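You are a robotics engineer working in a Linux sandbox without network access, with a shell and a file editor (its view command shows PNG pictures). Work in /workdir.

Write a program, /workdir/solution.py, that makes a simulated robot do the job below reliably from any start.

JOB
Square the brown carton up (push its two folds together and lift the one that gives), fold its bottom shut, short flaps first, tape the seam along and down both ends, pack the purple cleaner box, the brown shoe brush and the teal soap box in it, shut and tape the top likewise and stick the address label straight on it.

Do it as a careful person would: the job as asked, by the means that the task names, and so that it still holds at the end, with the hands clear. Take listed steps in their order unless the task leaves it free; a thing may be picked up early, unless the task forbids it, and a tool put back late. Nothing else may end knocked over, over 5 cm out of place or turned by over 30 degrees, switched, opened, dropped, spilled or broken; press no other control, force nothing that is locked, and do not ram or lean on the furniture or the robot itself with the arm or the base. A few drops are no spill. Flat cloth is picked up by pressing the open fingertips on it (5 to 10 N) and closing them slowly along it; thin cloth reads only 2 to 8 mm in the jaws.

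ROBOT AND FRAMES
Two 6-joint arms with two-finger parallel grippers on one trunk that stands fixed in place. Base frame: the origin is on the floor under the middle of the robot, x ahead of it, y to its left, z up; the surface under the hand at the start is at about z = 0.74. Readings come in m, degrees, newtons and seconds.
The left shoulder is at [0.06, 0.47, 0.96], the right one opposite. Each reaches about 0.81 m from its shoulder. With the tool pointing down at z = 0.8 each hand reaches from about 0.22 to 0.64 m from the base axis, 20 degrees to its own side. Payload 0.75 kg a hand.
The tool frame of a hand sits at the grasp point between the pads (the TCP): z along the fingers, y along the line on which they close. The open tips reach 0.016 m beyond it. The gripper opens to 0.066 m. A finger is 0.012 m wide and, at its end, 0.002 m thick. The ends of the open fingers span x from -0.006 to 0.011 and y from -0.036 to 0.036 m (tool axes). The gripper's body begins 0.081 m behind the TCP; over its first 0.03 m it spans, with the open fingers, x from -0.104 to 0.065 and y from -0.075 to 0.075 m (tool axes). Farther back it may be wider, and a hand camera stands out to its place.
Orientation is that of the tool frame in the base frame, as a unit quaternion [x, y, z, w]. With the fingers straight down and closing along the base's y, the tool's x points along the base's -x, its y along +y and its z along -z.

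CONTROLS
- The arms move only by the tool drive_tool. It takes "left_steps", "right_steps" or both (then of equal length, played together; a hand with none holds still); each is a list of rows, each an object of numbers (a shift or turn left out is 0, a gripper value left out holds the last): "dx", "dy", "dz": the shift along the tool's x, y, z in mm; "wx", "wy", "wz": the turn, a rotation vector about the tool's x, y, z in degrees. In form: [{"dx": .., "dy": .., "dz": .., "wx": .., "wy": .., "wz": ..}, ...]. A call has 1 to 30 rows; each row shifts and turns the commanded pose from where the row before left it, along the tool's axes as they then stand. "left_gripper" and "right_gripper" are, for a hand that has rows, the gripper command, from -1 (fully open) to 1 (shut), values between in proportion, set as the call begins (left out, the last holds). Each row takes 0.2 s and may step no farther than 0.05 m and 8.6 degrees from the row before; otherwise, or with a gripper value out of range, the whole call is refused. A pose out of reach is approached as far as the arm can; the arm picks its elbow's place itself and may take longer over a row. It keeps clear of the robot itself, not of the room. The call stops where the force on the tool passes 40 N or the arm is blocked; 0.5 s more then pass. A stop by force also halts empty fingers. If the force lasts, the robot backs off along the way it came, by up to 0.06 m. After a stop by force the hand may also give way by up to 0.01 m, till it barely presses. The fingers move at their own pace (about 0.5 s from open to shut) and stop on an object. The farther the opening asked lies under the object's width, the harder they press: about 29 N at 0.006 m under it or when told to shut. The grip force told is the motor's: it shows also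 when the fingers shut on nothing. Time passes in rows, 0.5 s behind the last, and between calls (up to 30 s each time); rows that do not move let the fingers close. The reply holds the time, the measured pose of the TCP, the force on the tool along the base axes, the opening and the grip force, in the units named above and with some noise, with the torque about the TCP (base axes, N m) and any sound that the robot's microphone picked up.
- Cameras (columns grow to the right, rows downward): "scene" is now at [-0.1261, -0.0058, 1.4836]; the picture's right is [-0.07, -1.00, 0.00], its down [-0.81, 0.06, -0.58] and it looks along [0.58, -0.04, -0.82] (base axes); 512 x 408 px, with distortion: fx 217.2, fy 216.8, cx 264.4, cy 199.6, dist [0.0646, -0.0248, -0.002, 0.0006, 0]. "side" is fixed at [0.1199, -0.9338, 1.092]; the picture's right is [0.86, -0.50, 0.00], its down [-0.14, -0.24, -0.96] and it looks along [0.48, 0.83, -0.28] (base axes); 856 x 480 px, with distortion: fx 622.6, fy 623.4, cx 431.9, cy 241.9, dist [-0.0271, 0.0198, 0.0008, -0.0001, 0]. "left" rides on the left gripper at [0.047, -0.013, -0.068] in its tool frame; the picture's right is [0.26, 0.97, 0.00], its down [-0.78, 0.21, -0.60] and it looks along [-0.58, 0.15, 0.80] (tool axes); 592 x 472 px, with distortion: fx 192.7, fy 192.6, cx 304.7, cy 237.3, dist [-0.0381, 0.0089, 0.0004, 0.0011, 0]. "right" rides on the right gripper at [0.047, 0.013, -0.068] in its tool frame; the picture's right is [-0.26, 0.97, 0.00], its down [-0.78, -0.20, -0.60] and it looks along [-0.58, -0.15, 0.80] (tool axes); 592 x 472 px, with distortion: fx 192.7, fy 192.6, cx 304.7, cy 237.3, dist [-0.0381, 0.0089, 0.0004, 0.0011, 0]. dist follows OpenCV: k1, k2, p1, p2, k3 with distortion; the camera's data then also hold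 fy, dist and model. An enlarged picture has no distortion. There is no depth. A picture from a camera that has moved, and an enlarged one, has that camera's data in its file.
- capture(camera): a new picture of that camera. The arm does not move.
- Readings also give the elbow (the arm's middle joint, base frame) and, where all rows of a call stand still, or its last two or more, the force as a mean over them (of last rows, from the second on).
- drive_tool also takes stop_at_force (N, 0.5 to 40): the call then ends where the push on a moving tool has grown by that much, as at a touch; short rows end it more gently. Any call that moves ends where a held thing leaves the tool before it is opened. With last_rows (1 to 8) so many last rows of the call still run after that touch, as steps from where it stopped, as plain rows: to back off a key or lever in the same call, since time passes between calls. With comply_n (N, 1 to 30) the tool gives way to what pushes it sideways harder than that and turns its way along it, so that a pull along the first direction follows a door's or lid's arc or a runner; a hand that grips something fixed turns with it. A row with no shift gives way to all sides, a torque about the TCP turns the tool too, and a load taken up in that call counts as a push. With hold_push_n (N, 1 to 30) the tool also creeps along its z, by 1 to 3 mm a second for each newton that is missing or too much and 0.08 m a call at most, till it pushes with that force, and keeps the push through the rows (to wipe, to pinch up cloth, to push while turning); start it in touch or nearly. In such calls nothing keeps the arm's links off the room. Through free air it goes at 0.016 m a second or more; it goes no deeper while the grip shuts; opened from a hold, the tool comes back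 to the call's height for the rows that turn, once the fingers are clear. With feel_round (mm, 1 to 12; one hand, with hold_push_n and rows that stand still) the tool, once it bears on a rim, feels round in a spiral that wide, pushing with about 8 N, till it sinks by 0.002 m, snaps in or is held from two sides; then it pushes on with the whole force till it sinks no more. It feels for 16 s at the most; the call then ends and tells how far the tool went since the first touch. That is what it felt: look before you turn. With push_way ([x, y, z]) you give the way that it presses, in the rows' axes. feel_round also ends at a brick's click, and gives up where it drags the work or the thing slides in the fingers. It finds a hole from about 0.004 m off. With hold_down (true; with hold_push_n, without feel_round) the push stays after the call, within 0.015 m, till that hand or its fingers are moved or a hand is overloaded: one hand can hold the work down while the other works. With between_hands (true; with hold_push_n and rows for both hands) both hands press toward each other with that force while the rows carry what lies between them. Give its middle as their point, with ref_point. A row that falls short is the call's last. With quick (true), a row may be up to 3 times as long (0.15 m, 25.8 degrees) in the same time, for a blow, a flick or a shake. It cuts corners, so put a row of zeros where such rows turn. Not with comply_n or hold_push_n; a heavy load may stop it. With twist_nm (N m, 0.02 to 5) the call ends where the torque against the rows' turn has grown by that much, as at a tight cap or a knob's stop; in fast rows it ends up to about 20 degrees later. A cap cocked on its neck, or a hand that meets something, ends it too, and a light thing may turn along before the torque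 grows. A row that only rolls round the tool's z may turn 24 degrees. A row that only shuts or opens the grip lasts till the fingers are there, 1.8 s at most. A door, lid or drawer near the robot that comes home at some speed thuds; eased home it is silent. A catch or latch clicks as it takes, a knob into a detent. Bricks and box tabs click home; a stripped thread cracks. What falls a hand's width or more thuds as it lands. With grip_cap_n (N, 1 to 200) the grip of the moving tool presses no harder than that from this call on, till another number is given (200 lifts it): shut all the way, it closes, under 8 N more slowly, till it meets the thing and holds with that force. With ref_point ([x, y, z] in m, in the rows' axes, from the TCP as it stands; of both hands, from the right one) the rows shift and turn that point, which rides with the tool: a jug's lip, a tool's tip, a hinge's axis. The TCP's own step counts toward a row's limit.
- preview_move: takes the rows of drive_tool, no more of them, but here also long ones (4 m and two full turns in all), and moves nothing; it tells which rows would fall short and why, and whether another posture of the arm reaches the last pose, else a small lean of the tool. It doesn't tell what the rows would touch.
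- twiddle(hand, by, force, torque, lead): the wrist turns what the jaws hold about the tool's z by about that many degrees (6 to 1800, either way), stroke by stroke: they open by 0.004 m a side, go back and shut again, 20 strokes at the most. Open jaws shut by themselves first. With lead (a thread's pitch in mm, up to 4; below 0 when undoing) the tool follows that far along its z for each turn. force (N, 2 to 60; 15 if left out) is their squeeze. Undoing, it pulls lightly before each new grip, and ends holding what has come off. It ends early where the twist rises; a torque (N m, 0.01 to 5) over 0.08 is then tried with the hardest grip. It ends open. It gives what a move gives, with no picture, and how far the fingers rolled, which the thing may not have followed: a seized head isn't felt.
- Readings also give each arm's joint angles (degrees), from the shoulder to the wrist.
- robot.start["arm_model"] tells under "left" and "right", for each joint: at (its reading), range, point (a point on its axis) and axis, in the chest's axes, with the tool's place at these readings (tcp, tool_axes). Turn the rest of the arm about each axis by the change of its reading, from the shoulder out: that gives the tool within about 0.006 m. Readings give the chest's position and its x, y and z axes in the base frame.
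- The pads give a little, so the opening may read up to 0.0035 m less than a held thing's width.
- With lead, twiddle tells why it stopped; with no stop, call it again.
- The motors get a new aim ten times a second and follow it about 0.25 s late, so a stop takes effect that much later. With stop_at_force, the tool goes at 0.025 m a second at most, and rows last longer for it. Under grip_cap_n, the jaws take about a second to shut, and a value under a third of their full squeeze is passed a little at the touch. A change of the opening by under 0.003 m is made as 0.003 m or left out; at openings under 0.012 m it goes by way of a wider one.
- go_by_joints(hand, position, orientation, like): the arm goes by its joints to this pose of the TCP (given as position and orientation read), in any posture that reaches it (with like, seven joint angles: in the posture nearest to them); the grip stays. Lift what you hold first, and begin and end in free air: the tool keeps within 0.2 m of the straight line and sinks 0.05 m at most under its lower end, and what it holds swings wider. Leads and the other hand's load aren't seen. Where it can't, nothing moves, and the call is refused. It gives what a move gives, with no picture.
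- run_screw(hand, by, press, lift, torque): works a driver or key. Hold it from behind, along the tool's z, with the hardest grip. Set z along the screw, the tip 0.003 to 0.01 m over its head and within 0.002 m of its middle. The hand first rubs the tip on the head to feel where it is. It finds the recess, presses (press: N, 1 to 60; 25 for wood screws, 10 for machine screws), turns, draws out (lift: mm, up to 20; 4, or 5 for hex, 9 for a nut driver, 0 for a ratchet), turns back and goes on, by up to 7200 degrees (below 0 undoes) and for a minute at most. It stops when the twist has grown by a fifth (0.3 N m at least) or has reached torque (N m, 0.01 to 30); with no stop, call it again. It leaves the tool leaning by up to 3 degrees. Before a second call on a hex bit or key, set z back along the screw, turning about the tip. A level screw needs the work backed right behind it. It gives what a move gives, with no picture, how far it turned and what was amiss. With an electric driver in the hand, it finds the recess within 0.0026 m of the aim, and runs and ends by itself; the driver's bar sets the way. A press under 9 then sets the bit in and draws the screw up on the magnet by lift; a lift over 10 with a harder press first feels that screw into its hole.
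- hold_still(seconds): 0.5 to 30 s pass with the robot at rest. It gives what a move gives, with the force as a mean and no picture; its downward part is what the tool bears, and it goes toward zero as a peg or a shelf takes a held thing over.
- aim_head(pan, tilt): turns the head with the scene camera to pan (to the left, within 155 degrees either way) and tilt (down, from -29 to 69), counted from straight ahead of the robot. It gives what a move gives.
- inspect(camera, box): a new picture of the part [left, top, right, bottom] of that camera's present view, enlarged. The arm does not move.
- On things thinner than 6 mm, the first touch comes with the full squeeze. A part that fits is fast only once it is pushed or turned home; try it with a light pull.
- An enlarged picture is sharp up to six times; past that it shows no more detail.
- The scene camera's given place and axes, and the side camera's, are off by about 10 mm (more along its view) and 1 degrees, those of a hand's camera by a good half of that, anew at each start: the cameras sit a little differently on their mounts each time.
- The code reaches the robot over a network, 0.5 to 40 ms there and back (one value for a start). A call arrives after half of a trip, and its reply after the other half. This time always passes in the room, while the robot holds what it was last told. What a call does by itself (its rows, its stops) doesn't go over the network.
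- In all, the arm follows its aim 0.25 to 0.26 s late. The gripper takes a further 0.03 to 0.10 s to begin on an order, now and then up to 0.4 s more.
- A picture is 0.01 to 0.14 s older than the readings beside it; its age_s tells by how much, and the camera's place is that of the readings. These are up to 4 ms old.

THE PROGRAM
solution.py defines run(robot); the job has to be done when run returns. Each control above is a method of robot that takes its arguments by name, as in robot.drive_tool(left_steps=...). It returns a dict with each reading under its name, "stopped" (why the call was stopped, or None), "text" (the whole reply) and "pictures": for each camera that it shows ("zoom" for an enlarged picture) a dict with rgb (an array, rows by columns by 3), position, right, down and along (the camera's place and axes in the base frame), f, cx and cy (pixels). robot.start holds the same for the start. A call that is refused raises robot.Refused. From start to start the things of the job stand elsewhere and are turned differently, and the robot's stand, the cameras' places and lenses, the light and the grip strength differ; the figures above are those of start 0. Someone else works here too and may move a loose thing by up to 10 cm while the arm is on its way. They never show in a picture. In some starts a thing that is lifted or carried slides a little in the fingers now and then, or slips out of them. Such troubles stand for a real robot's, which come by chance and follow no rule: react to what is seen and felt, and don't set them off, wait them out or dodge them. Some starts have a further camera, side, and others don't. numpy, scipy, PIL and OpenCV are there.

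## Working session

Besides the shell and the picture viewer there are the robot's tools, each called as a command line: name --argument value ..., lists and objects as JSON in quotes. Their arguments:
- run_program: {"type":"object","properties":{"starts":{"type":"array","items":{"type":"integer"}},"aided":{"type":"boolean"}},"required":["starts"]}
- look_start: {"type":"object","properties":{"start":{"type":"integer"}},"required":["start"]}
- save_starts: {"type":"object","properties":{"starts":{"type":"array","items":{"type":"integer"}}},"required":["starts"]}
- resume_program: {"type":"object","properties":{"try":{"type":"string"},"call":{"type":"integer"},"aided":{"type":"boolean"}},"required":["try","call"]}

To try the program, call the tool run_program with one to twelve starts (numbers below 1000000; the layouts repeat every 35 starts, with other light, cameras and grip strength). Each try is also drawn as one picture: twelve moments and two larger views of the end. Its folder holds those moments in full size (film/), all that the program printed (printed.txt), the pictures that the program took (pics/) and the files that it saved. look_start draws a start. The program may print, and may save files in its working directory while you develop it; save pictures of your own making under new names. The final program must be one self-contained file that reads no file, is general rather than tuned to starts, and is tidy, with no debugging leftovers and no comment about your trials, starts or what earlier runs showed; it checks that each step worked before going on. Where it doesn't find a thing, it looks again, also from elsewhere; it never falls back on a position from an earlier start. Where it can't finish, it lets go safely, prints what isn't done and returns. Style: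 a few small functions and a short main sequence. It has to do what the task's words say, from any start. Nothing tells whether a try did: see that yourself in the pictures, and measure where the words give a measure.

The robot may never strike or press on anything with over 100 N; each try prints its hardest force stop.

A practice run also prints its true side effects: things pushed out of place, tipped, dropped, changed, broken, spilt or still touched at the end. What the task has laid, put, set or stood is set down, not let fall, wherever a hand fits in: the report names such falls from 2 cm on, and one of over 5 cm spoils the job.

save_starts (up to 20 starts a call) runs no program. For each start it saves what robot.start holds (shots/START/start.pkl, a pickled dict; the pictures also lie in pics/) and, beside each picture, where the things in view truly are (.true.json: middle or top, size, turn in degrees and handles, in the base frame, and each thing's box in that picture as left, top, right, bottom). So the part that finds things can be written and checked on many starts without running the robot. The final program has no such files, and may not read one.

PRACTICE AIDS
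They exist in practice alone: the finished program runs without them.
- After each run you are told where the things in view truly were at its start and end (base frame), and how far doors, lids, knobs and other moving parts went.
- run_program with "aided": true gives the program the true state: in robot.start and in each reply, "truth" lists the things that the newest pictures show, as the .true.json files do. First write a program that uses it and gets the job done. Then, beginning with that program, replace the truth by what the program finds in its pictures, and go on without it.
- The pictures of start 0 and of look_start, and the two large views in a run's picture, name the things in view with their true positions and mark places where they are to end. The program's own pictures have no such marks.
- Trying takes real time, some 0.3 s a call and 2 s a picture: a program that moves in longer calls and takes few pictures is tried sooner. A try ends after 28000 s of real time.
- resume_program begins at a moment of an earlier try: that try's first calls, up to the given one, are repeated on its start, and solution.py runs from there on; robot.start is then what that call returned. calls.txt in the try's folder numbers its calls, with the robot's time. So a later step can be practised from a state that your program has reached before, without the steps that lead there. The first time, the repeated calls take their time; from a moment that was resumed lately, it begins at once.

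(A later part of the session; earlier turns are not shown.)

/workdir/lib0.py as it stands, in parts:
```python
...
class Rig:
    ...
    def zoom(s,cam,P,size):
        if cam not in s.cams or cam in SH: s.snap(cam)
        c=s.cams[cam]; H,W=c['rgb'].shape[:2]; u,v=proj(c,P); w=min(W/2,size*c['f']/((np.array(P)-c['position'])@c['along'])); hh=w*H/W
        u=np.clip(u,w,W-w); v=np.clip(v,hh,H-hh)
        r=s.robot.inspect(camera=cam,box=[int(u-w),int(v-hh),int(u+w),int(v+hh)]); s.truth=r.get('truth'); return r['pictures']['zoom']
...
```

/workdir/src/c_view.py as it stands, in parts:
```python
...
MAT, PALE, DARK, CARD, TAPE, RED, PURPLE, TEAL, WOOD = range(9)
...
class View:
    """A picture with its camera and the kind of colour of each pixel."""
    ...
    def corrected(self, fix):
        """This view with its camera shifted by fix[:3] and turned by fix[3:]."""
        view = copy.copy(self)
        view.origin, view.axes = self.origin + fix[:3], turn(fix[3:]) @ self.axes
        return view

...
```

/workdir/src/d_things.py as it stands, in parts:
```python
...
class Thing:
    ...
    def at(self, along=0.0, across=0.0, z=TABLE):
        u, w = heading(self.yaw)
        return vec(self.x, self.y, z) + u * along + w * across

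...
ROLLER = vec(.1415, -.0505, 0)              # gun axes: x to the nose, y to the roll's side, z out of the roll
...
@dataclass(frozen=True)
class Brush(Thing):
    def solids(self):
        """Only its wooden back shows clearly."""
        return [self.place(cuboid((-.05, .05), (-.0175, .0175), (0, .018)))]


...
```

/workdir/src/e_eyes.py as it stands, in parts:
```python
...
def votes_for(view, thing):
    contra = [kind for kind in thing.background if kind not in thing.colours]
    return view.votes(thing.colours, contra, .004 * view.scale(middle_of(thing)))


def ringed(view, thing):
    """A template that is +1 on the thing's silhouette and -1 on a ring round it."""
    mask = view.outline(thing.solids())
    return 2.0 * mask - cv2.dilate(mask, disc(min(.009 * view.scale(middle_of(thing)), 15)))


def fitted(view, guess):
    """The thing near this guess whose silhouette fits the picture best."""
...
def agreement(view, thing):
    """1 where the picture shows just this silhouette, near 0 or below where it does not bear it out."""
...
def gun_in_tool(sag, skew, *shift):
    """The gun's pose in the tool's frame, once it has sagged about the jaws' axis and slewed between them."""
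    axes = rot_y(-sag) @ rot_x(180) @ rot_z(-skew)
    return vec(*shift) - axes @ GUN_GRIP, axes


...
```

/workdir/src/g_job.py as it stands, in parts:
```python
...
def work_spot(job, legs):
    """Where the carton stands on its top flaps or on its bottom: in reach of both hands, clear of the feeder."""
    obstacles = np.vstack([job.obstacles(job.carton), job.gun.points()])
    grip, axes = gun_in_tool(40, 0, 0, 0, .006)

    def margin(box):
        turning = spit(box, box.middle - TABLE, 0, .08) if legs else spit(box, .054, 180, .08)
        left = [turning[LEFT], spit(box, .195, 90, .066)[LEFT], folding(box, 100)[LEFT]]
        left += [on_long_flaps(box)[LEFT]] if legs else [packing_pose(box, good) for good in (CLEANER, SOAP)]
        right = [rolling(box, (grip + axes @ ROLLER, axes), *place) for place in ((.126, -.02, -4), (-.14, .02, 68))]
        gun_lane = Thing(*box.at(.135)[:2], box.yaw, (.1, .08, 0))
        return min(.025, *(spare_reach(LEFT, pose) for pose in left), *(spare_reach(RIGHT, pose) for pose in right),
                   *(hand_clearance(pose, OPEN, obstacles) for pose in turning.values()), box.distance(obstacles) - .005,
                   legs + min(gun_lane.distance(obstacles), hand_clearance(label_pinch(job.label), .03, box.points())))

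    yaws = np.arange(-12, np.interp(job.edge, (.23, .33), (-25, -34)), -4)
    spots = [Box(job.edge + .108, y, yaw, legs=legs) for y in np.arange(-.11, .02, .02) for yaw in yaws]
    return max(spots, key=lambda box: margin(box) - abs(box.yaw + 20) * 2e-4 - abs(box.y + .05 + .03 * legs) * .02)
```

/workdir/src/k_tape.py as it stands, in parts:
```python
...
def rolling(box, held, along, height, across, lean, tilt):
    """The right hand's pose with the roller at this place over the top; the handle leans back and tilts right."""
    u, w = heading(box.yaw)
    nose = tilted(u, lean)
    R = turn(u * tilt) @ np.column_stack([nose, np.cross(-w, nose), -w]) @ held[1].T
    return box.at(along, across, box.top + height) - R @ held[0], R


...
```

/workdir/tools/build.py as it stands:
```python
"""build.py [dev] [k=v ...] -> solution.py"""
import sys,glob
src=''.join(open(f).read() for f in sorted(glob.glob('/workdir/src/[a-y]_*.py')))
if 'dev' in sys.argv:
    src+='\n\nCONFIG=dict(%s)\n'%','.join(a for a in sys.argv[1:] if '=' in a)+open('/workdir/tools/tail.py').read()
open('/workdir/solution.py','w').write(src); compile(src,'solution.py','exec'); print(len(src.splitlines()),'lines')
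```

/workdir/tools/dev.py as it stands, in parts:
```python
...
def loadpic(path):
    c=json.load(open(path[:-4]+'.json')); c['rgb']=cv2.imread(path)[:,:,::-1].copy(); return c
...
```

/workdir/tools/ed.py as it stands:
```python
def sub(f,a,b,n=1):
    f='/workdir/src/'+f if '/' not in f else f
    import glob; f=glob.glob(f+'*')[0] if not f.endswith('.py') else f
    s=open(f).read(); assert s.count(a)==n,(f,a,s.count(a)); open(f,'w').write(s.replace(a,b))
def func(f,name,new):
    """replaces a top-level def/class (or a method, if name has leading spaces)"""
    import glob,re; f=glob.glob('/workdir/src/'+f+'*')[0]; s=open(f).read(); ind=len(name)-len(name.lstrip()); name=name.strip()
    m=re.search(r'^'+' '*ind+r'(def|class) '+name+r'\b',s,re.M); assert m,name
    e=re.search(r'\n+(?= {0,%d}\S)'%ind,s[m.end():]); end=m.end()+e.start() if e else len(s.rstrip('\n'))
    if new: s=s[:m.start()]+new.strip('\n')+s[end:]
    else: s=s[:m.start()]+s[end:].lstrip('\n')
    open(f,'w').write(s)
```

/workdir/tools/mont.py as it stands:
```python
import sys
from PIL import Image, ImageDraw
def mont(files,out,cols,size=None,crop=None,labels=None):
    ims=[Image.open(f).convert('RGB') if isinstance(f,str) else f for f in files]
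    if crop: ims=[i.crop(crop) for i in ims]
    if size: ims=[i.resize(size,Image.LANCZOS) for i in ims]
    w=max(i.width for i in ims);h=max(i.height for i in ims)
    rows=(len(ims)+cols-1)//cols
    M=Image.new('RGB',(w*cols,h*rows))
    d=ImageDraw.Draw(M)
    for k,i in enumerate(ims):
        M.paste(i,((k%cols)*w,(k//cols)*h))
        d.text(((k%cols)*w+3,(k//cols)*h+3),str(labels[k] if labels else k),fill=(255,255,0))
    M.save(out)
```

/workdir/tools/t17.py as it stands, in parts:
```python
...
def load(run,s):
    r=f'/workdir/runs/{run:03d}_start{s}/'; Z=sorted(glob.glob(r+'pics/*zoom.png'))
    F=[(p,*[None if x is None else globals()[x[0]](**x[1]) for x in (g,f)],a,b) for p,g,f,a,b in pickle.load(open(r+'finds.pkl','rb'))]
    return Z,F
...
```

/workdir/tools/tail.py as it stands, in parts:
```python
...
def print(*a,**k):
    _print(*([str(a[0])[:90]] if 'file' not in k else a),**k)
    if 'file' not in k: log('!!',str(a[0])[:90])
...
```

```bash
cd /workdir && cat src/h_goods.py; grep -n "left the tool" -B8 -A45 runs/094_start20/log.txt | cut -c1-170 | head -90
```

```text
# ------------------------------------------------------------------ the goods

PACKING = {     # its place along and across the carton; the hand's lean and shift along it, and its tilt to the side
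    CLEANER.name: ((0, -.041), (15, 0), 15),
    BRUSH.name: ((-.048, .017), (0, .016), 0),
    SOAP.name: ((.056, .017), (28, -.012), 0)}
CARRY, OVER_FLAPS = .15, .19


def holding(good, lean, shift, tilt=0):
    """The left hand across one of the goods."""
    u = heading(good.yaw)[0]
    tips = good.at(shift, 0, TABLE + (.016 if good.size[2] > .04 else .006 + .008 * sin(lean)))
    return by_tip(tips, turn(-u * tilt) @ frame(tilted(u, lean), -u))


def opening_for(good):
    return min(good.size[1] + .018, OPEN)


def grasp_room(good, hold, obstacles):
    """The clearance of the open hand on its way down to this grasp; below 0 if it can't be had."""
    pose = holding(good, *hold)
    if not reachable(LEFT, pose) or not reachable(LEFT, leaning(LEFT, shifted(pose, UP * CARRY))):
        return -1.0
    return min(hand_clearance(shifted(pose, UP * up), opening_for(good), obstacles) for up in (0, .025, .05))


def best_grasp(job, good, holds):
    """Of these holds, taken from either end, the first with enough room: its room, the thing so turned, the hold."""
    obstacles = job.obstacles(good)
    ends = [replace(good, yaw=wrap(good.yaw + 45 + half) - 45) for half in (0, 180)]
    ends.sort(key=lambda end: abs(end.yaw + 45))
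    return max(((min(grasp_room(end, hold, obstacles), .005), end, hold) for hold in holds for end in ends),
               key=lambda grasp: grasp[0])


def any_grasp(job, good):
    shifts = (0, good.size[0] / 4, -good.size[0] / 4)
    return best_grasp(job, good, [(lean, shift) for shift in shifts for lean in (0, 15, 28)])


def take_good(job, good, choose):
    """Picks a thing up with the grasp that choose(thing) gives; returns the thing as it lay, and the hold."""
    rig = job.rig

    def hover(thing):
        _, end, hold = choose(thing)
        return raised({LEFT: holding(end, *hold)}, .11)

    job.goods[good.name] = job.approach(good, hover, jaws={LEFT: opening_for(good)})
    clearance, good, hold = choose(job.goods[good.name])
    if clearance < -.004:
        raise Failed(f"there is no room for the hand round the {good.name}")
    grasp = {LEFT: holding(good, *hold)}
    rig.swing(raised(grasp, .045), settle=True)
    rig.move(grasp, step=.015, settle=True)
    rig.take([LEFT], good.size[1] * .55, good.size[1] + .006)
    job.put_back = lambda: carry_to(job, good, grasp, OVER_FLAPS + .015)
    rig.move(raised(grasp, .04), raised(grasp, CARRY), step=.03)
    return good, hold


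def set_down(job, good, place, slack=.018):
    rig = job.rig
    rig.move(raised(place, .035), step=.025, settle=True)
    with suppress(Stopped):
        rig.move(place, step=.006)
    if not rig.holds() or np.linalg.norm(rig.pose(LEFT)[0] - place[LEFT][0]) > .022:
        raise Failed(f"the {good.name} did not get to its place")
    job.put_back = None
    rig.grip({LEFT: min(rig.width(LEFT) + slack, OPEN)})
    rig.move(backed(place, .05), raised(backed(place, .09), .09), step=.03)


def carry_to(job, good, place, height):
    job.rig.move(at_least({LEFT: job.rig.pose(LEFT)}, place[LEFT][0][2] + height))
    job.rig.swing(raised(place, height))
    set_down(job, good, place)


def parking_spot(job, good, hold):
    """A free place to the left of the work, from which the thing can be taken for packing."""
    obstacles = job.obstacles(good)
    left_hand = Thing(*squaring_spot(job).at(-.21)[:2], 0, (.13, .21, 0))
    places = itertools.product(np.arange(job.edge + .05, .58, .02), np.arange(.26, .76, .01), (0, -90, 90))
    places = sorted(places, key=lambda p: math.hypot(p[0] - .4, p[1] - .25) + abs(p[2] + 45) / 3000)
    for margin, (x, y, yaw) in itertools.product((.013, .007, .001), places):
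        spot = replace(good, x=x, y=y, yaw=yaw)
        points = spot.points()
        if (np.all(points.min(0)[:2] > (job.edge + .025, .24)) and left_hand.distance(points) > 0
                and spot.distance(obstacles) > .03
                and min(grasp_room(spot, how, obstacles) for how in (hold, PACKING[good.name][1])) > margin):
            return spot
    raise Failed(f"there is no free place for the {good.name}")


def draw_out(job, good):
    """Draws a thing that the jaws can't get round away from the label feeder, with a fingertip on its top."""
    rig, away = job.rig, -heading(job.label.yaw)[0]

    def on_top(thing):
        return {LEFT: leaning(LEFT, by_tip(thing.at(z=TABLE + thing.size[2]), frame(tilted(-away, 13), away)))}

    good = job.approach(good, lambda thing: raised(backed(on_top(thing), .09), away * .02), jaws={LEFT: 0})
    rig.move(backed(on_top(good), .02), step=.02, settle=True)
    pressed = raised(on_top(good), rig.touch(on_top(good))[LEFT])
    drawn = raised(pressed, away * (.035 + good.size[0] / 2))
    rig.move(pushing(pressed, -7 * UP), pushing(drawn, -7 * UP), step=.01)
    rig.move(raised(drawn, .12))
    job.goods[good.name] = job.eyes.find(good.moved(away * .05))


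def park(job, name):
    good = job.goods[name] = job.eyes.find(job.goods[name])
    if any_grasp(job, good)[0] < .002:
        draw_out(job, good)
    good, hold = take_good(job, job.goods[name], lambda thing: any_grasp(job, thing))
    spot = parking_spot(job, good, hold)
    carry_to(job, good, raised({LEFT: holding(spot, *hold)}, .001), CARRY)
    job.goods[name] = spot


def clear_table(job):
    """Moves the goods out of the way of the carton, the most accessible first."""
    waiting = list(job.goods)
    while waiting:
        name = max(waiting, key=lambda name: any_grasp(job, job.goods[name])[0])
        attempt(job, park, name)
        waiting.remove(name)


def in_carton(box, good):
    x, y, _ = box.at(*PACKING[good.name][0])
    return replace(good, x=x, y=y, yaw=box.yaw)


def packing_pose(box, good):
    _, hold, tilt = PACKING[good.name]
    return shifted(holding(in_carton(box, good), *hold, tilt), UP * (.01 + .02 * sin(tilt)))


def shows_inside(job, good):
    """Whether the left hand's camera, from over the carton, sees this thing's colour on the carton's floor."""
    box = job.carton
    view, floor = job.eyes.from_hand(LEFT), Thing(box.x, box.y, box.yaw, (2 * HALF_LENGTH, 2 * HALF_WIDTH, .04))
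    coloured = cv2.morphologyEx(np.isin(view.kind, good.colours).astype(np.uint8), cv2.MORPH_OPEN, disc(2))
    return (coloured * view.outline(floor.solids())).sum() > .3 * view.outline(in_carton(box, good).solids()).sum()


def pack(job, name):
    rig, good, hold = job.rig, job.goods[name], PACKING[name][1]

    def over(box):
        return raised({LEFT: packing_pose(box, good)}, OVER_FLAPS)

    if job.lifted == name:                  # it may have slipped out over the carton
        job.approach(job.carton, over, jaws={LEFT: OPEN})
    if job.lifted != name or not shows_inside(job, good):
        if best_grasp(job, good, [hold])[0] < -.002:
            park(job, name)
        take_good(job, job.goods[name], lambda thing: best_grasp(job, thing, [hold]))
        job.lifted = name
        rig.move(raised({LEFT: rig.goal(LEFT)}, OVER_FLAPS + .015 - CARRY))
        job.carton = job.approach(job.find_carton(), over)
        set_down(job, good, {LEFT: leaning(LEFT, packing_pose(job.carton, good), .598)}, slack=.009)
        job.find_carton()
        if not shows_inside(job, good):
            raise Failed(f"the {name} is not in the carton")
    del job.goods[name]
43-     find pic30 take_good:8 shoe brush (0.342 0.091 -94) err[ 1 -4] -1 z0.756 tilt0 0.1s
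44-  66   83.8 take_good:13         d3  L[0 1 2] w59 F7 
45-  67   84.6 take_good:13         d1  L[-1  1 -2] w59 F4 
46-  68   85.4 take_good:13         d1  L[-1  1 -3] w59 F7 
47-  69   86.7 take_good:14         d4  L[ 1 -2  0] w59 F7 
48-  70   87.5 take_good:14         d1  L[-1 -1 -2] w59 F5 
49-  71   88.2 take_good:14         d1  L[-2  2 -3] w59 F11 
50-  72   89.5 take_good:15         d3  L[-3  2 -2] w39 F16 
51:  73   92.1 take_good:17         d7  L[-1  1  2] w0 F1 heard: thud stopped in row 7 (left hand): the held thing left the tool
52:!! park: stopped in row 7 (left hand): the held thing left the tool; the commanded pose is no
53-  74   93.2 tried:3              d3  L[0 0 0] w0 F1 R[0 0 0] w66 F3 
54-  75   94.3 tried:3              d3  L[-1  1 -3] w0 F8 R[-1  0 -4] w66 F12 
55-  76   95.5 tried:3              d3  L[ 0  0 -6] w0 F20 R[ 1  0 -2] w66 F6 
56-  77   97.2 tried:3              g0  L[-58 188   3] w0 F13 
57-  78   98.9 tried:3              g0  R[  0 190 -45] w66 F6 
58-     GUN pic31 {'centre': [0.455, -0.54, 0.769], 'size': [0.307, 0.125, 0.058], 'yaw': 10.0, 'tilt': 0, 'handles': [[0.366, -0.574, 0.769]]} c[ 0.493 -0.253  0.746] ya
59-     find pic34 park:1 shoe brush (0.389 0.064 -75) err[  1 -16] 2 z0.760 tilt90 0.5s
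60-  84  102.7 take_good:8          d12 L[-1  0 -2] w58 F13 
61-     FIND FAILED pic36 Brush(x=0.3885206761043285, y=0.06407692174034024, yaw=-75.375, size=(0.104, 0.04, 0.033), colours=(8,), name='shoe brush') | c[ 0.493 -0.253  0
62-!! park: the shoe brush is not to be seen
63-  89  105.6 tried:3              d3  L[ 0 -1 -2] w66 F2 R[-1 -1  0] w66 F3 
64-  90  106.7 tried:3              d3  L[-1  1  1] w66 F7 R[ 0 -1 -2] w66 F9 
65-  91  108.3 tried:3              d5  L[-2  1 -2] w66 F27 R[1 0 0] w66 F11 
66-  92  110.3 tried:3              g0  L[-107  217    3] w66 F13 
67-  93  111.2 tried:3              g0  R[  1   1 -36] w66 F6 
68-     find pic39 park:1 shoe brush (0.389 0.064 -75) err[  1 -16] 2 z0.760 tilt90 0.4s
69-  98  114.7 take_good:8          d12 L[-1  0 -2] w58 F19 
70-     FIND FAILED pic41 Brush(x=0.3885206761043285, y=0.06407692174034024, yaw=-75.375, size=(0.104, 0.04, 0.033), colours=(8,), name='shoe brush') | c[ 0.493 -0.253  0
71-!! park: the shoe brush is not to be seen
72- 103  117.7 tried:3              d3  L[ 0 -1 -2] w66 F3 R[ 0 -1 -1] w66 F4 
73- 104  118.8 tried:3              d3  L[-1  0  1] w66 F8 R[ 0 -2 -3] w66 F13 
74- 105  120.2 tried:3              d4  L[ 0  1 -2] w66 F27 R[ 0 -2 -2] w66 F4 
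75- 106  122.2 tried:3              g0  L[-107  218    3] w66 F13 
76- 107  123.1 tried:3              g0  R[  1   2 -37] w66 F10 
77-     find pic44 park:1 shoe brush (0.389 0.070 -78) err[  1 -10] -1 z0.760 tilt90 0.5s
78- 112  126.6 take_good:8          d12 L[-2  1 -1] w58 F19 
79-     find pic45 take_good:8 shoe brush (0.392 0.075 -78) err[ 4 -5] -1 z0.760 tilt90 0.2s
80- 114  128.0 take_good:13         d3  L[0 0 0] w58 F7 
81- 115  129.4 take_good:14         d4  L[-1  0 -1] w58 F6 
82- 116  130.7 take_good:15         d3  L[-1  0 -3] w32 F17 
83- 117  132.6 take_good:17         d7  L[1 2 0] w32 F8 
84- 118  133.6 carry_to:1           d2  L[1 1 2] w32 F11 
85- 119  136.5 carry_to:2           d12 L[1 0 0] w32 F19 
86- 120  138.3 set_down:2           d6  L[ 1  2 -1] w32 F6 
87- 121  139.0 set_down:2           d1  L[-1  2 -4] w32 F16 
88- 122  139.7 set_down:2           d1  L[-1  1 -3] w32 F9 
89- 123  141.7 set_down:4           d7  L[ 0 -1  1] w32 F6 
90- 124  143.4 set_down:8           d3  L[-1  0  0] w50 F5 
91- 125  145.6 set_down:9           d8  L[-3 -1  3] w50 F8 
92-     find pic46 park:1 soap box (0.453 0.007 -76) err[ 0 -5] -0 z0.754 tilt0 0.1s
93- 127  148.8 take_good:8          d12 L[-2 -2  0] w63 F21 
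94-     find pic47 take_good:8 soap box (0.453 0.007 -77) err[ 0 -5] -1 z0.754 tilt0 0.1s
95- 129  150.1 take_good:13         d3  L[-2 -2  0] w63 F7 
96- 130  150.8 take_good:13         d1  L[-2  1 -4] w63 F28 
97- 131  151.5 take_good:13         d1  L[ 0  1 -3] w63 F9 
```

```bash
cd /workdir/tools && PYTHONPATH=. python - <<'EOF'
from ed import *
sub('g_','''        right = [rolling(box, (grip + axes @ ROLLER, axes), *place) for place in ((.126, -.02, -4), (-.14, .02, 68))]
''','''        right = [rolling(box, held, .126, -.02, 0, -4, 0), rolling(box, held, -.14, .02, 0, 68, 0)]
''')
sub('g_','''    grip, axes = gun_in_tool(40, 0, 0, 0, .006)
''','''    held = gun_in_tool(40, 0, 0, 0, .006)
    held = held[0] + held[1] @ ROLLER, held[1]
''')
EOF
grep -n "gun_in_tool\|rolling(" ../src/*.py; python build.py dev tries=4; cat v.py; python v.py ../runs/094_start20 zoom "[34,36,44,45]" 2 1.0; cat ../src/c_view.py
```

```text
../src/e_eyes.py:128:def gun_in_tool(sag, skew, *shift):
../src/e_eyes.py:141:        p, R = gun_in_tool(*values)
../src/e_eyes.py:149:    p, R = gun_in_tool(*best)
../src/g_job.py:91:    held = gun_in_tool(40, 0, 0, 0, .006)
../src/g_job.py:98:        right = [rolling(box, held, .126, -.02, 0, -4, 0), rolling(box, held, -.14, .02, 0, 68, 0)]
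../src/k_tape.py:18:def rolling(box, held, along, height, across, lean, tilt):
../src/k_tape.py:72:            pose = rolling(self.job.carton, self.held, along, height + self.job.roller_error, across, *way)
2148 lines
"""v.py RUN [kind] [idx list] [cols] [scale] -> view/m1.png"""
import sys,glob; sys.path.insert(0,'/workdir/tools')
from mont import mont
from PIL import Image
run=sorted(glob.glob("/workdir/runs/*"))[-1] if sys.argv[1]=="last" else sorted(glob.glob(f"/workdir/runs/{int(sys.argv[1]):03d}_*"))[0] if sys.argv[1].isdigit() else sys.argv[1]
kind=sys.argv[2] if len(sys.argv)>2 else 'zoom'
f=sorted(glob.glob(f'{run}/film/*.png')) if kind=='film' else sorted(glob.glob(f'{run}/pics/*{kind}.png')) if not kind.startswith('/') else sorted(glob.glob(f'{run}{kind}'))
idx=eval(sys.argv[3]) if len(sys.argv)>3 and sys.argv[3]!='-' else range(len(f))
f=[f[i] for i in idx if -len(f)<=i<len(f)]
cols=int(sys.argv[4]) if len(sys.argv)>4 else 3
sc=float(sys.argv[5]) if len(sys.argv)>5 else .7
ims=[Image.open(x).convert('RGB') for x in f]; ims=[i.resize((int(i.width*sc),int(i.height*sc)),Image.LANCZOS) for i in ims]
mont(ims,'/workdir/view/m1.png',cols,labels=[x.split('/')[-1][:-4] for x in f]); print(len(f),run)
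4 ../runs/094_start20


# ------------------------------------------------------------------ pictures

MAT, PALE, DARK, CARD, TAPE, RED, PURPLE, TEAL, WOOD = range(9)
HUES = {MAT: (-.15, .155), PALE: (0, .02), CARD: (.195, -.305), TAPE: (.42, -.72), RED: (1.0, -.05),
        PURPLE: (.07, .36), TEAL: (-.46, .05), WOOD: (.31, -.13)}    # log(red/green), log(blue/green)
WHITE_OVER_MAT = vec(1.77, 1.52, 1.30)


def white_of(rgb, otherwise):
    """How a white surface shows in this picture, judged by the blue mat."""
    r, g, b = cv2.blur(rgb, (5, 5)).reshape(-1, 3).T.astype(float)
    blue = (b > r * 1.17) & (b > g * 1.03) & (g > r * 1.06) & (g < r * 1.45) & (b > 85)
    if blue.mean() < .03:
        return otherwise
    return np.median(np.stack([r, g, b], 1)[blue], 0) * WHITE_OVER_MAT


def disc(radius):
    return cv2.getStructuringElement(cv2.MORPH_ELLIPSE, (2 * max(1, round(radius)) + 1,) * 2)


class View:
    """A picture with its camera and the kind of colour of each pixel."""

    def __init__(self, picture, white=vec(220, 220, 220)):
        self.rgb = picture["rgb"]
        self.origin = vec(*picture["position"])
        self.axes = np.column_stack([picture[k] for k in ("right", "down", "along")])
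        self.focal = vec(picture["f"], picture.get("fy", picture["f"]))
        self.centre = vec(picture["cx"], picture["cy"])
        self.size = vec(*self.rgb.shape[1::-1])
        if picture.get("dist") is not None:
            K = np.array([[self.focal[0], 0, self.centre[0]], [0, self.focal[1], self.centre[1]], [0, 0, 1]])
            self.rgb = cv2.undistort(self.rgb, K, vec(*picture["dist"]))
        self.white = white_of(self.rgb, white)
        colour = (cv2.GaussianBlur(self.rgb.astype(np.float32), (0, 0), .9) + 2) / self.white
        self.light = colour.mean(2)
        self.hue = np.log(colour[..., ::2] / colour[..., 1:2])
        away = [((self.hue - h) ** 2).sum(2) for h in HUES.values()]
        self.kind = np.array(list(HUES))[np.argmin(away, 0)]
        self.kind[(self.kind == WOOD) & (self.light > .45)] = CARD
        for kind, least in ((PALE, .52), (MAT, .34)):
            self.kind[(self.kind == kind) & (self.light < least)] = DARK
        self.kind[self.light < .08] = DARK

    def corrected(self, fix):
        """This view with its camera shifted by fix[:3] and turned by fix[3:]."""
        view = copy.copy(self)
        view.origin, view.axes = self.origin + fix[:3], turn(fix[3:]) @ self.axes
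        return view

    def project(self, points):
        seen = (points - self.origin) @ self.axes
        return seen[..., :2] / np.maximum(seen[..., 2:], .005) * self.focal + self.centre

    def scale(self, point):
        """Pixels to the metre at this point."""
        return self.focal[0] / max((point - self.origin) @ self.axes[:, 2], .03)

    def on_level(self, pixel, z):
        ray = self.axes @ np.append((pixel - self.centre) / self.focal, 1)
        return self.origin + ray * (z - self.origin[2]) / ray[2]

    def sample(self, image, points):
        columns, rows = np.clip(np.round(self.project(points)), 0, self.size - 1).astype(int).T
        return image[rows, columns].T

    def votes(self, pro, contra, fill=0):
        """+1 where the colour speaks for a thing, -1 where against it, 0 where it may be hidden."""
        yes = np.isin(self.kind, pro).astype(np.uint8)
        yes = cv2.morphologyEx(yes, cv2.MORPH_CLOSE, disc(fill)) if fill else yes
        return np.where(yes, 1, -1 * np.isin(self.kind, contra)).astype(np.float32)

    def outline(self, solids):
        """The silhouette of some convex solids, each given by its corners."""
        mask = np.zeros(self.kind.shape, np.uint8)
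        for corners in solids:
            pixels = np.round(np.clip(self.project(corners), -4000, 4000) * 16).astype(np.int32)
            cv2.fillConvexPoly(mask, cv2.convexHull(pixels), 1, cv2.LINE_8, 4)
        return mask

    def score(self, votes, solids):
        return cv2.sumElems(votes * self.outline(solids))[0]


def climb(score, start, steps, rounds=5):
    """Pattern search for the highest score, with steps that halve from round to round."""
    x, best, steps = vec(*start), score(vec(*start)), np.diag(vec(*steps))
    for _ in range(rounds):
        for _ in range(20):
            before = x
            for step in steps:
                for sign in (1, -1):
                    value = score(x + sign * step)
                    if value > best:
                        x, best = x + sign * step, value
                        break
            if x is before:
                break
            stride = x - before
            while (value := score(x + stride)) > best:
                x, best = x + stride, value
        steps = steps / 2
    return x


def best_shift(votes, template, reach):
    """The shift in pixels, up to reach, at which the template gathers the most votes, and their sum."""
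    left, top, width, height = cv2.boundingRect((template != 0).astype(np.uint8))
    if not width:
        return vec(0, 0), 0
    reach = int(reach)
    area = np.pad(votes, reach)[top:top + height + 2 * reach, left:left + width + 2 * reach]
    match = cv2.matchTemplate(area, template[top:top + height, left:left + width].astype(np.float32), cv2.TM_CCORR)
    _, best, _, at = cv2.minMaxLoc(match)
    return vec(*at) - reach, best
```

View /workdir/view/m1.png

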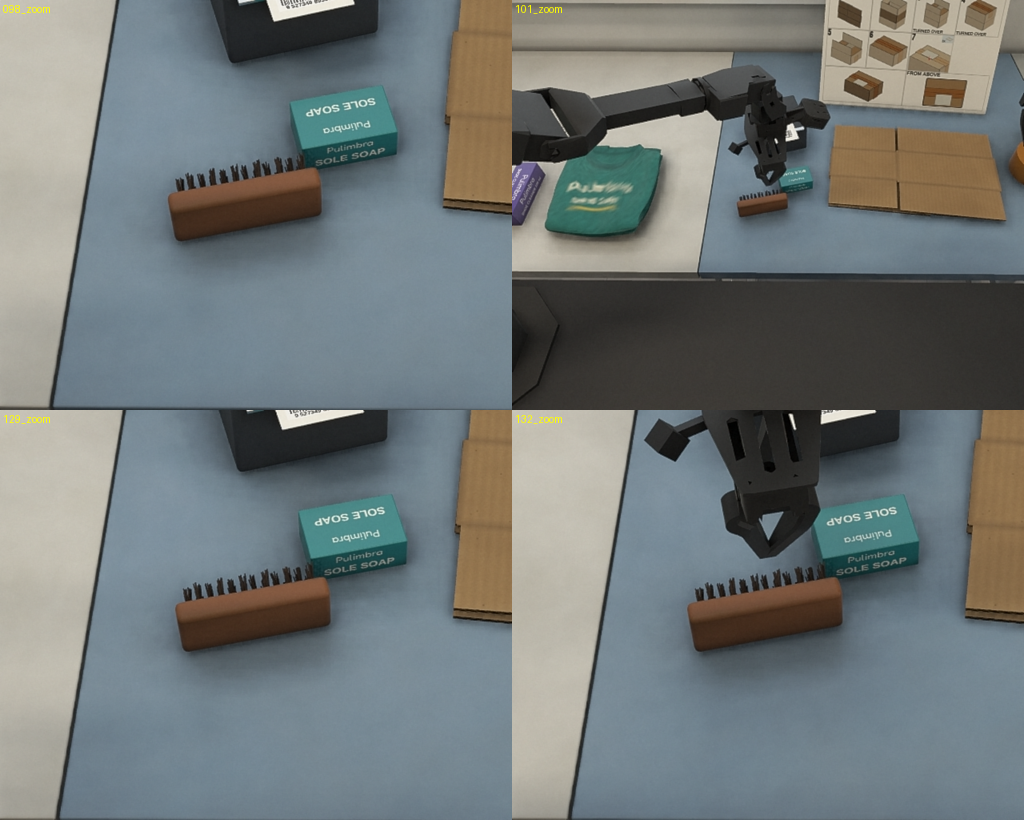

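```bash
cd /workdir/tools && cat dev.py | head -40; cat > /tmp/t1.py <<'EOF'
from dev import *
import pickle,glob,json
from PIL import Image
F=pickle.load(open('/workdir/runs/094_start20/finds.pkl','rb')); P=sorted(glob.glob('/workdir/runs/094_start20/pics/*zoom.png'))
ims=[]
for p,g,f,fix,white in F:
    if g[0]!='Brush': continue
    p=p-1 if f is None else p
    pic=json.load(open(P[p][:-4]+'.json')); pic['rgb']=np.array(Image.open(P[p]).convert('RGB')); v=View(pic,white).corrected(fix); t=fitted(v,Brush(**g[1]))
    votes,template=votes_for(v,t),ringed(v,t); i,r=votes[template>0],votes[template<0]
    print(p,f is None,'%.2f'%agreement(v,t),(i>0).mean(),(i<0).mean(),(r>0).mean(),np.bincount(v.kind[template>0],minlength=9),np.percentile(v.light[template>0],(10,50,90)))
EOF
PYTHONPATH=. python /tmp/t1.py
```

```text
"""loads the parts of the program into one namespace"""
import glob,sys,pickle,json,numpy as np,cv2
np.set_printoptions(precision=3,suppress=True,linewidth=200)
sys.path.insert(0,'/workdir/tools')
for _f in sorted(glob.glob('/workdir/src/[a-y]_*.py')): exec(compile(open(_f).read(),_f,'exec'))
from mont import mont
from PIL import Image
PAL=np.array([(90,130,200),(235,235,235),(20,20,20),(190,160,110),(255,140,0),(255,0,0),(160,0,200),(0,200,160),(110,50,20)],np.uint8)
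def loadpic(path):
    c=json.load(open(path[:-4]+'.json')); c['rgb']=cv2.imread(path)[:,:,::-1].copy(); return c
def draw(view,*sets,kinds=False,k=1):
    im=cv2.resize(PAL[view.kind] if kinds else view.rgb,None,fx=k,fy=k,interpolation=cv2.INTER_NEAREST if kinds else cv2.INTER_CUBIC)
    for solids,col in zip(sets,((0,255,0),(255,255,0),(0,255,255))):
        for c in solids:
            px=np.round((np.clip(view.project(c),-4000,4000)*k+(k-1)/2)*16).astype(np.int32); cv2.polylines(im,[cv2.convexHull(px)],True,col,1,cv2.LINE_AA,4)
    return im
def show(ims,cols=3,labels=None,out='/workdir/view/m1.png'): mont([Image.fromarray(i) for i in ims],out,cols,labels=labels)Traceback (most recent call last):
  File "/tmp/t1.py", line 1, in <module>
    from dev import *
  File "/workdir/tools/dev.py", line 2, in <module>
    import glob,sys,pickle,json,numpy as np,cv2
ModuleNotFoundError: No module named 'cv2'
```

```bash
cd /workdir/tools && echo $PYTHONPATH; PYTHONPATH=.:$PYTHONPATH python /tmp/t1.py
```

```text
23 False 0.97 0.9772701313535123 0.0014848657909765847 0.014983824280606163 [   5    7  528  678    2    0    0    0 7535] [0.111 0.203 0.342]
29 False 0.97 0.9779920589903573 0.001474758933635848 0.016134510869565216 [   9    4  509  595    2    0    0    0 7696] [0.107 0.197 0.337]
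30 False 0.97 0.9795640326975477 0.001248864668483197 0.016474184782608696 [   4    6  635  911   10    0    0    0 7242] [0.102 0.194 0.329]
34 False 0.34 0.8021617682778722 0.13942190915715327 0.041974007727432386 [ 238   19  700 3537    0    0    0   22 3718] [0.209 0.262 0.481]
35 True 0.41 0.8243932038834951 0.12111650485436894 0.05052631578947368 [ 223   20  696 4012    0    0    0   27 3262] [0.207 0.262 0.477]
39 False 0.34 0.8034499514091351 0.14079203109815355 0.04103823219922834 [ 253   23  679 3540    0    0    0   27 3710] [0.208 0.263 0.481]
40 True 0.44 0.8308047093093822 0.11336327224177692 0.05014904436261617 [ 222   23  690 4093    0    0    0   31 3180] [0.208 0.261 0.477]
44 False 0.33 0.8024059075750357 0.14387803716055264 0.038032100488485696 [ 296   21  673 3725    0    0    0   21 3660] [0.206 0.261 0.481]
45 False 0.47 0.8349595430747263 0.10756782484531176 0.05188022284122563 [ 240   22  711 4109    0    0    0   30 3292] [0.205 0.26  0.472]
```

```bash
cd /workdir/tools && cat >> /tmp/t1.py <<'EOF'
    if p in (30,34):
        for k in (CARD,WOOD):
            m=(template>0)&(v.kind==k); print('  ',k,np.percentile(v.hue[m],(10,50,90),axis=0).T.round(2).tolist(),np.percentile(v.light[m],(10,50,90)))
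        m=(template==0)&(v.kind==CARD); print('   card',np.percentile(v.hue[m],(10,50,90),axis=0).T.round(2).tolist(),np.percentile(v.light[m],(10,50,90)))
EOF
PYTHONPATH=.:$PYTHONPATH python /tmp/t1.py | grep -v "^[2-4][0-9] True"; grep -n "WOOD" ../src/*.py
```

```text
23 False 0.97 0.9772701313535123 0.0014848657909765847 0.014983824280606163 [   5    7  528  678    2    0    0    0 7535] [0.111 0.203 0.342]
29 False 0.97 0.9779920589903573 0.001474758933635848 0.016134510869565216 [   9    4  509  595    2    0    0    0 7696] [0.107 0.197 0.337]
30 False 0.97 0.9795640326975477 0.001248864668483197 0.016474184782608696 [   4    6  635  911   10    0    0    0 7242] [0.102 0.194 0.329]
   3 [[0.35, 0.41, 0.43], [-0.36, -0.34, -0.29]] [0.092 0.267 0.326]
   8 [[0.2, 0.28, 0.37], [-0.27, -0.17, -0.08]] [0.115 0.19  0.328]
   card [[0.2, 0.22, 0.22], [-0.32, -0.31, -0.26]] [0.503 0.58  0.605]
34 False 0.34 0.8021617682778722 0.13942190915715327 0.041974007727432386 [ 238   19  700 3537    0    0    0   22 3718] [0.209 0.262 0.481]
   3 [[0.34, 0.37, 0.4], [-0.35, -0.3, -0.22]] [0.244 0.35  0.485]
   8 [[0.28, 0.36, 0.39], [-0.3, -0.27, -0.16]] [0.193 0.242 0.428]
   card [[0.2, 0.21, 0.22], [-0.32, -0.31, -0.29]] [0.528 0.574 0.59 ]
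39 False 0.34 0.8034499514091351 0.14079203109815355 0.04103823219922834 [ 253   23  679 3540    0    0    0   27 3710] [0.208 0.263 0.481]
44 False 0.33 0.8024059075750357 0.14387803716055264 0.038032100488485696 [ 296   21  673 3725    0    0    0   21 3660] [0.206 0.261 0.481]
45 False 0.47 0.8349595430747263 0.10756782484531176 0.05188022284122563 [ 240   22  711 4109    0    0    0   30 3292] [0.205 0.26  0.472]
../src/c_view.py:5:MAT, PALE, DARK, CARD, TAPE, RED, PURPLE, TEAL, WOOD = range(9)
../src/c_view.py:7:        PURPLE: (.07, .36), TEAL: (-.46, .05), WOOD: (.31, -.13)}    # log(red/green), log(blue/green)
../src/c_view.py:43:        self.kind[(self.kind == WOOD) & (self.light > .45)] = CARD
../src/d_things.py:182:BRUSH = Brush(.4, .15, 0, (.104, .04, .033), (WOOD,), "shoe brush")
../src/k_tape.py:172:    redness = np.where(np.isin(view.kind, (CARD, TAPE, WOOD)), view.hue[..., 0], np.nan)
```

```bash
cd /workdir/tools && cat > /tmp/t2.py <<'EOF'
from dev import *
out=[]
for d in sorted(glob.glob('/workdir/runs/08[56]_*'))+sorted(glob.glob('/workdir/runs/09[34]_*')):
    try: F=pickle.load(open(d+'/finds.pkl','rb'))
    except Exception: continue
    P=sorted(glob.glob(d+'/pics/*zoom.png'))
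    for p,g,f,fix,white in F:
        if g[0]!='Brush' or f is None or p>=len(P): continue
        v=View(loadpic(P[p]),white).corrected(fix); r=[]
        for bg in ((MAT,PALE,CARD),(MAT,PALE)):
            Brush.background=bg; t=fitted(v,Brush(**g[1])); r.append((t,agreement(v,t)))
        out.append((1000*np.linalg.norm(r[0][0].at()-r[1][0].at()),abs(r[0][0].yaw-r[1][0].yaw),r[0][1],r[1][1],d[-11:],p))
out.sort(reverse=True)
for o in out[:8]: print('%.1f %.1f %.2f %.2f %s %d'%o)
print(len(out),np.percentile([o[2] for o in out],(0,5,50)),np.percentile([o[3] for o in out],(0,5,50)))
EOF
PYTHONPATH=.:$PYTHONPATH python /tmp/t2.py
```

```text
8.2 0.9 0.01 0.82 /085_start1 98
7.1 0.6 0.62 0.94 093_start20 103
6.4 1.9 0.48 0.83 /085_start0 98
6.0 9.0 0.12 0.84 086_start22 121
4.9 10.7 0.16 0.85 086_start22 118
0.8 0.9 0.90 0.92 /094_start6 23
0.8 0.6 0.34 0.85 094_start20 34
0.8 0.0 0.33 0.85 094_start20 44
164 [-1.     0.492  0.961] [-1.     0.848  0.962]
```

```bash
cd /workdir/tools && PYTHONPATH=.:$PYTHONPATH python - <<'EOF'
from ed import *
sub('d_','''class Brush(Thing):
    def solids''','''class Brush(Thing):
    background = (MAT, PALE)

    def solids''')
EOF
grep -h "shoe brush (" ../runs/08[56]_*/log.txt ../runs/09[34]_*/log.txt | grep -v "tilt0 " | cut -c1-120 | head -30; python build.py dev tries=4
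```

```text
     find pic34 park:1 shoe brush (0.389 0.064 -75) err[  1 -16] 2 z0.760 tilt90 0.5s
     find pic39 park:1 shoe brush (0.389 0.064 -75) err[  1 -16] 2 z0.760 tilt90 0.4s
     find pic44 park:1 shoe brush (0.389 0.070 -78) err[  1 -10] -1 z0.760 tilt90 0.5s
     find pic45 take_good:8 shoe brush (0.392 0.075 -78) err[ 4 -5] -1 z0.760 tilt90 0.2s
2150 lines
```

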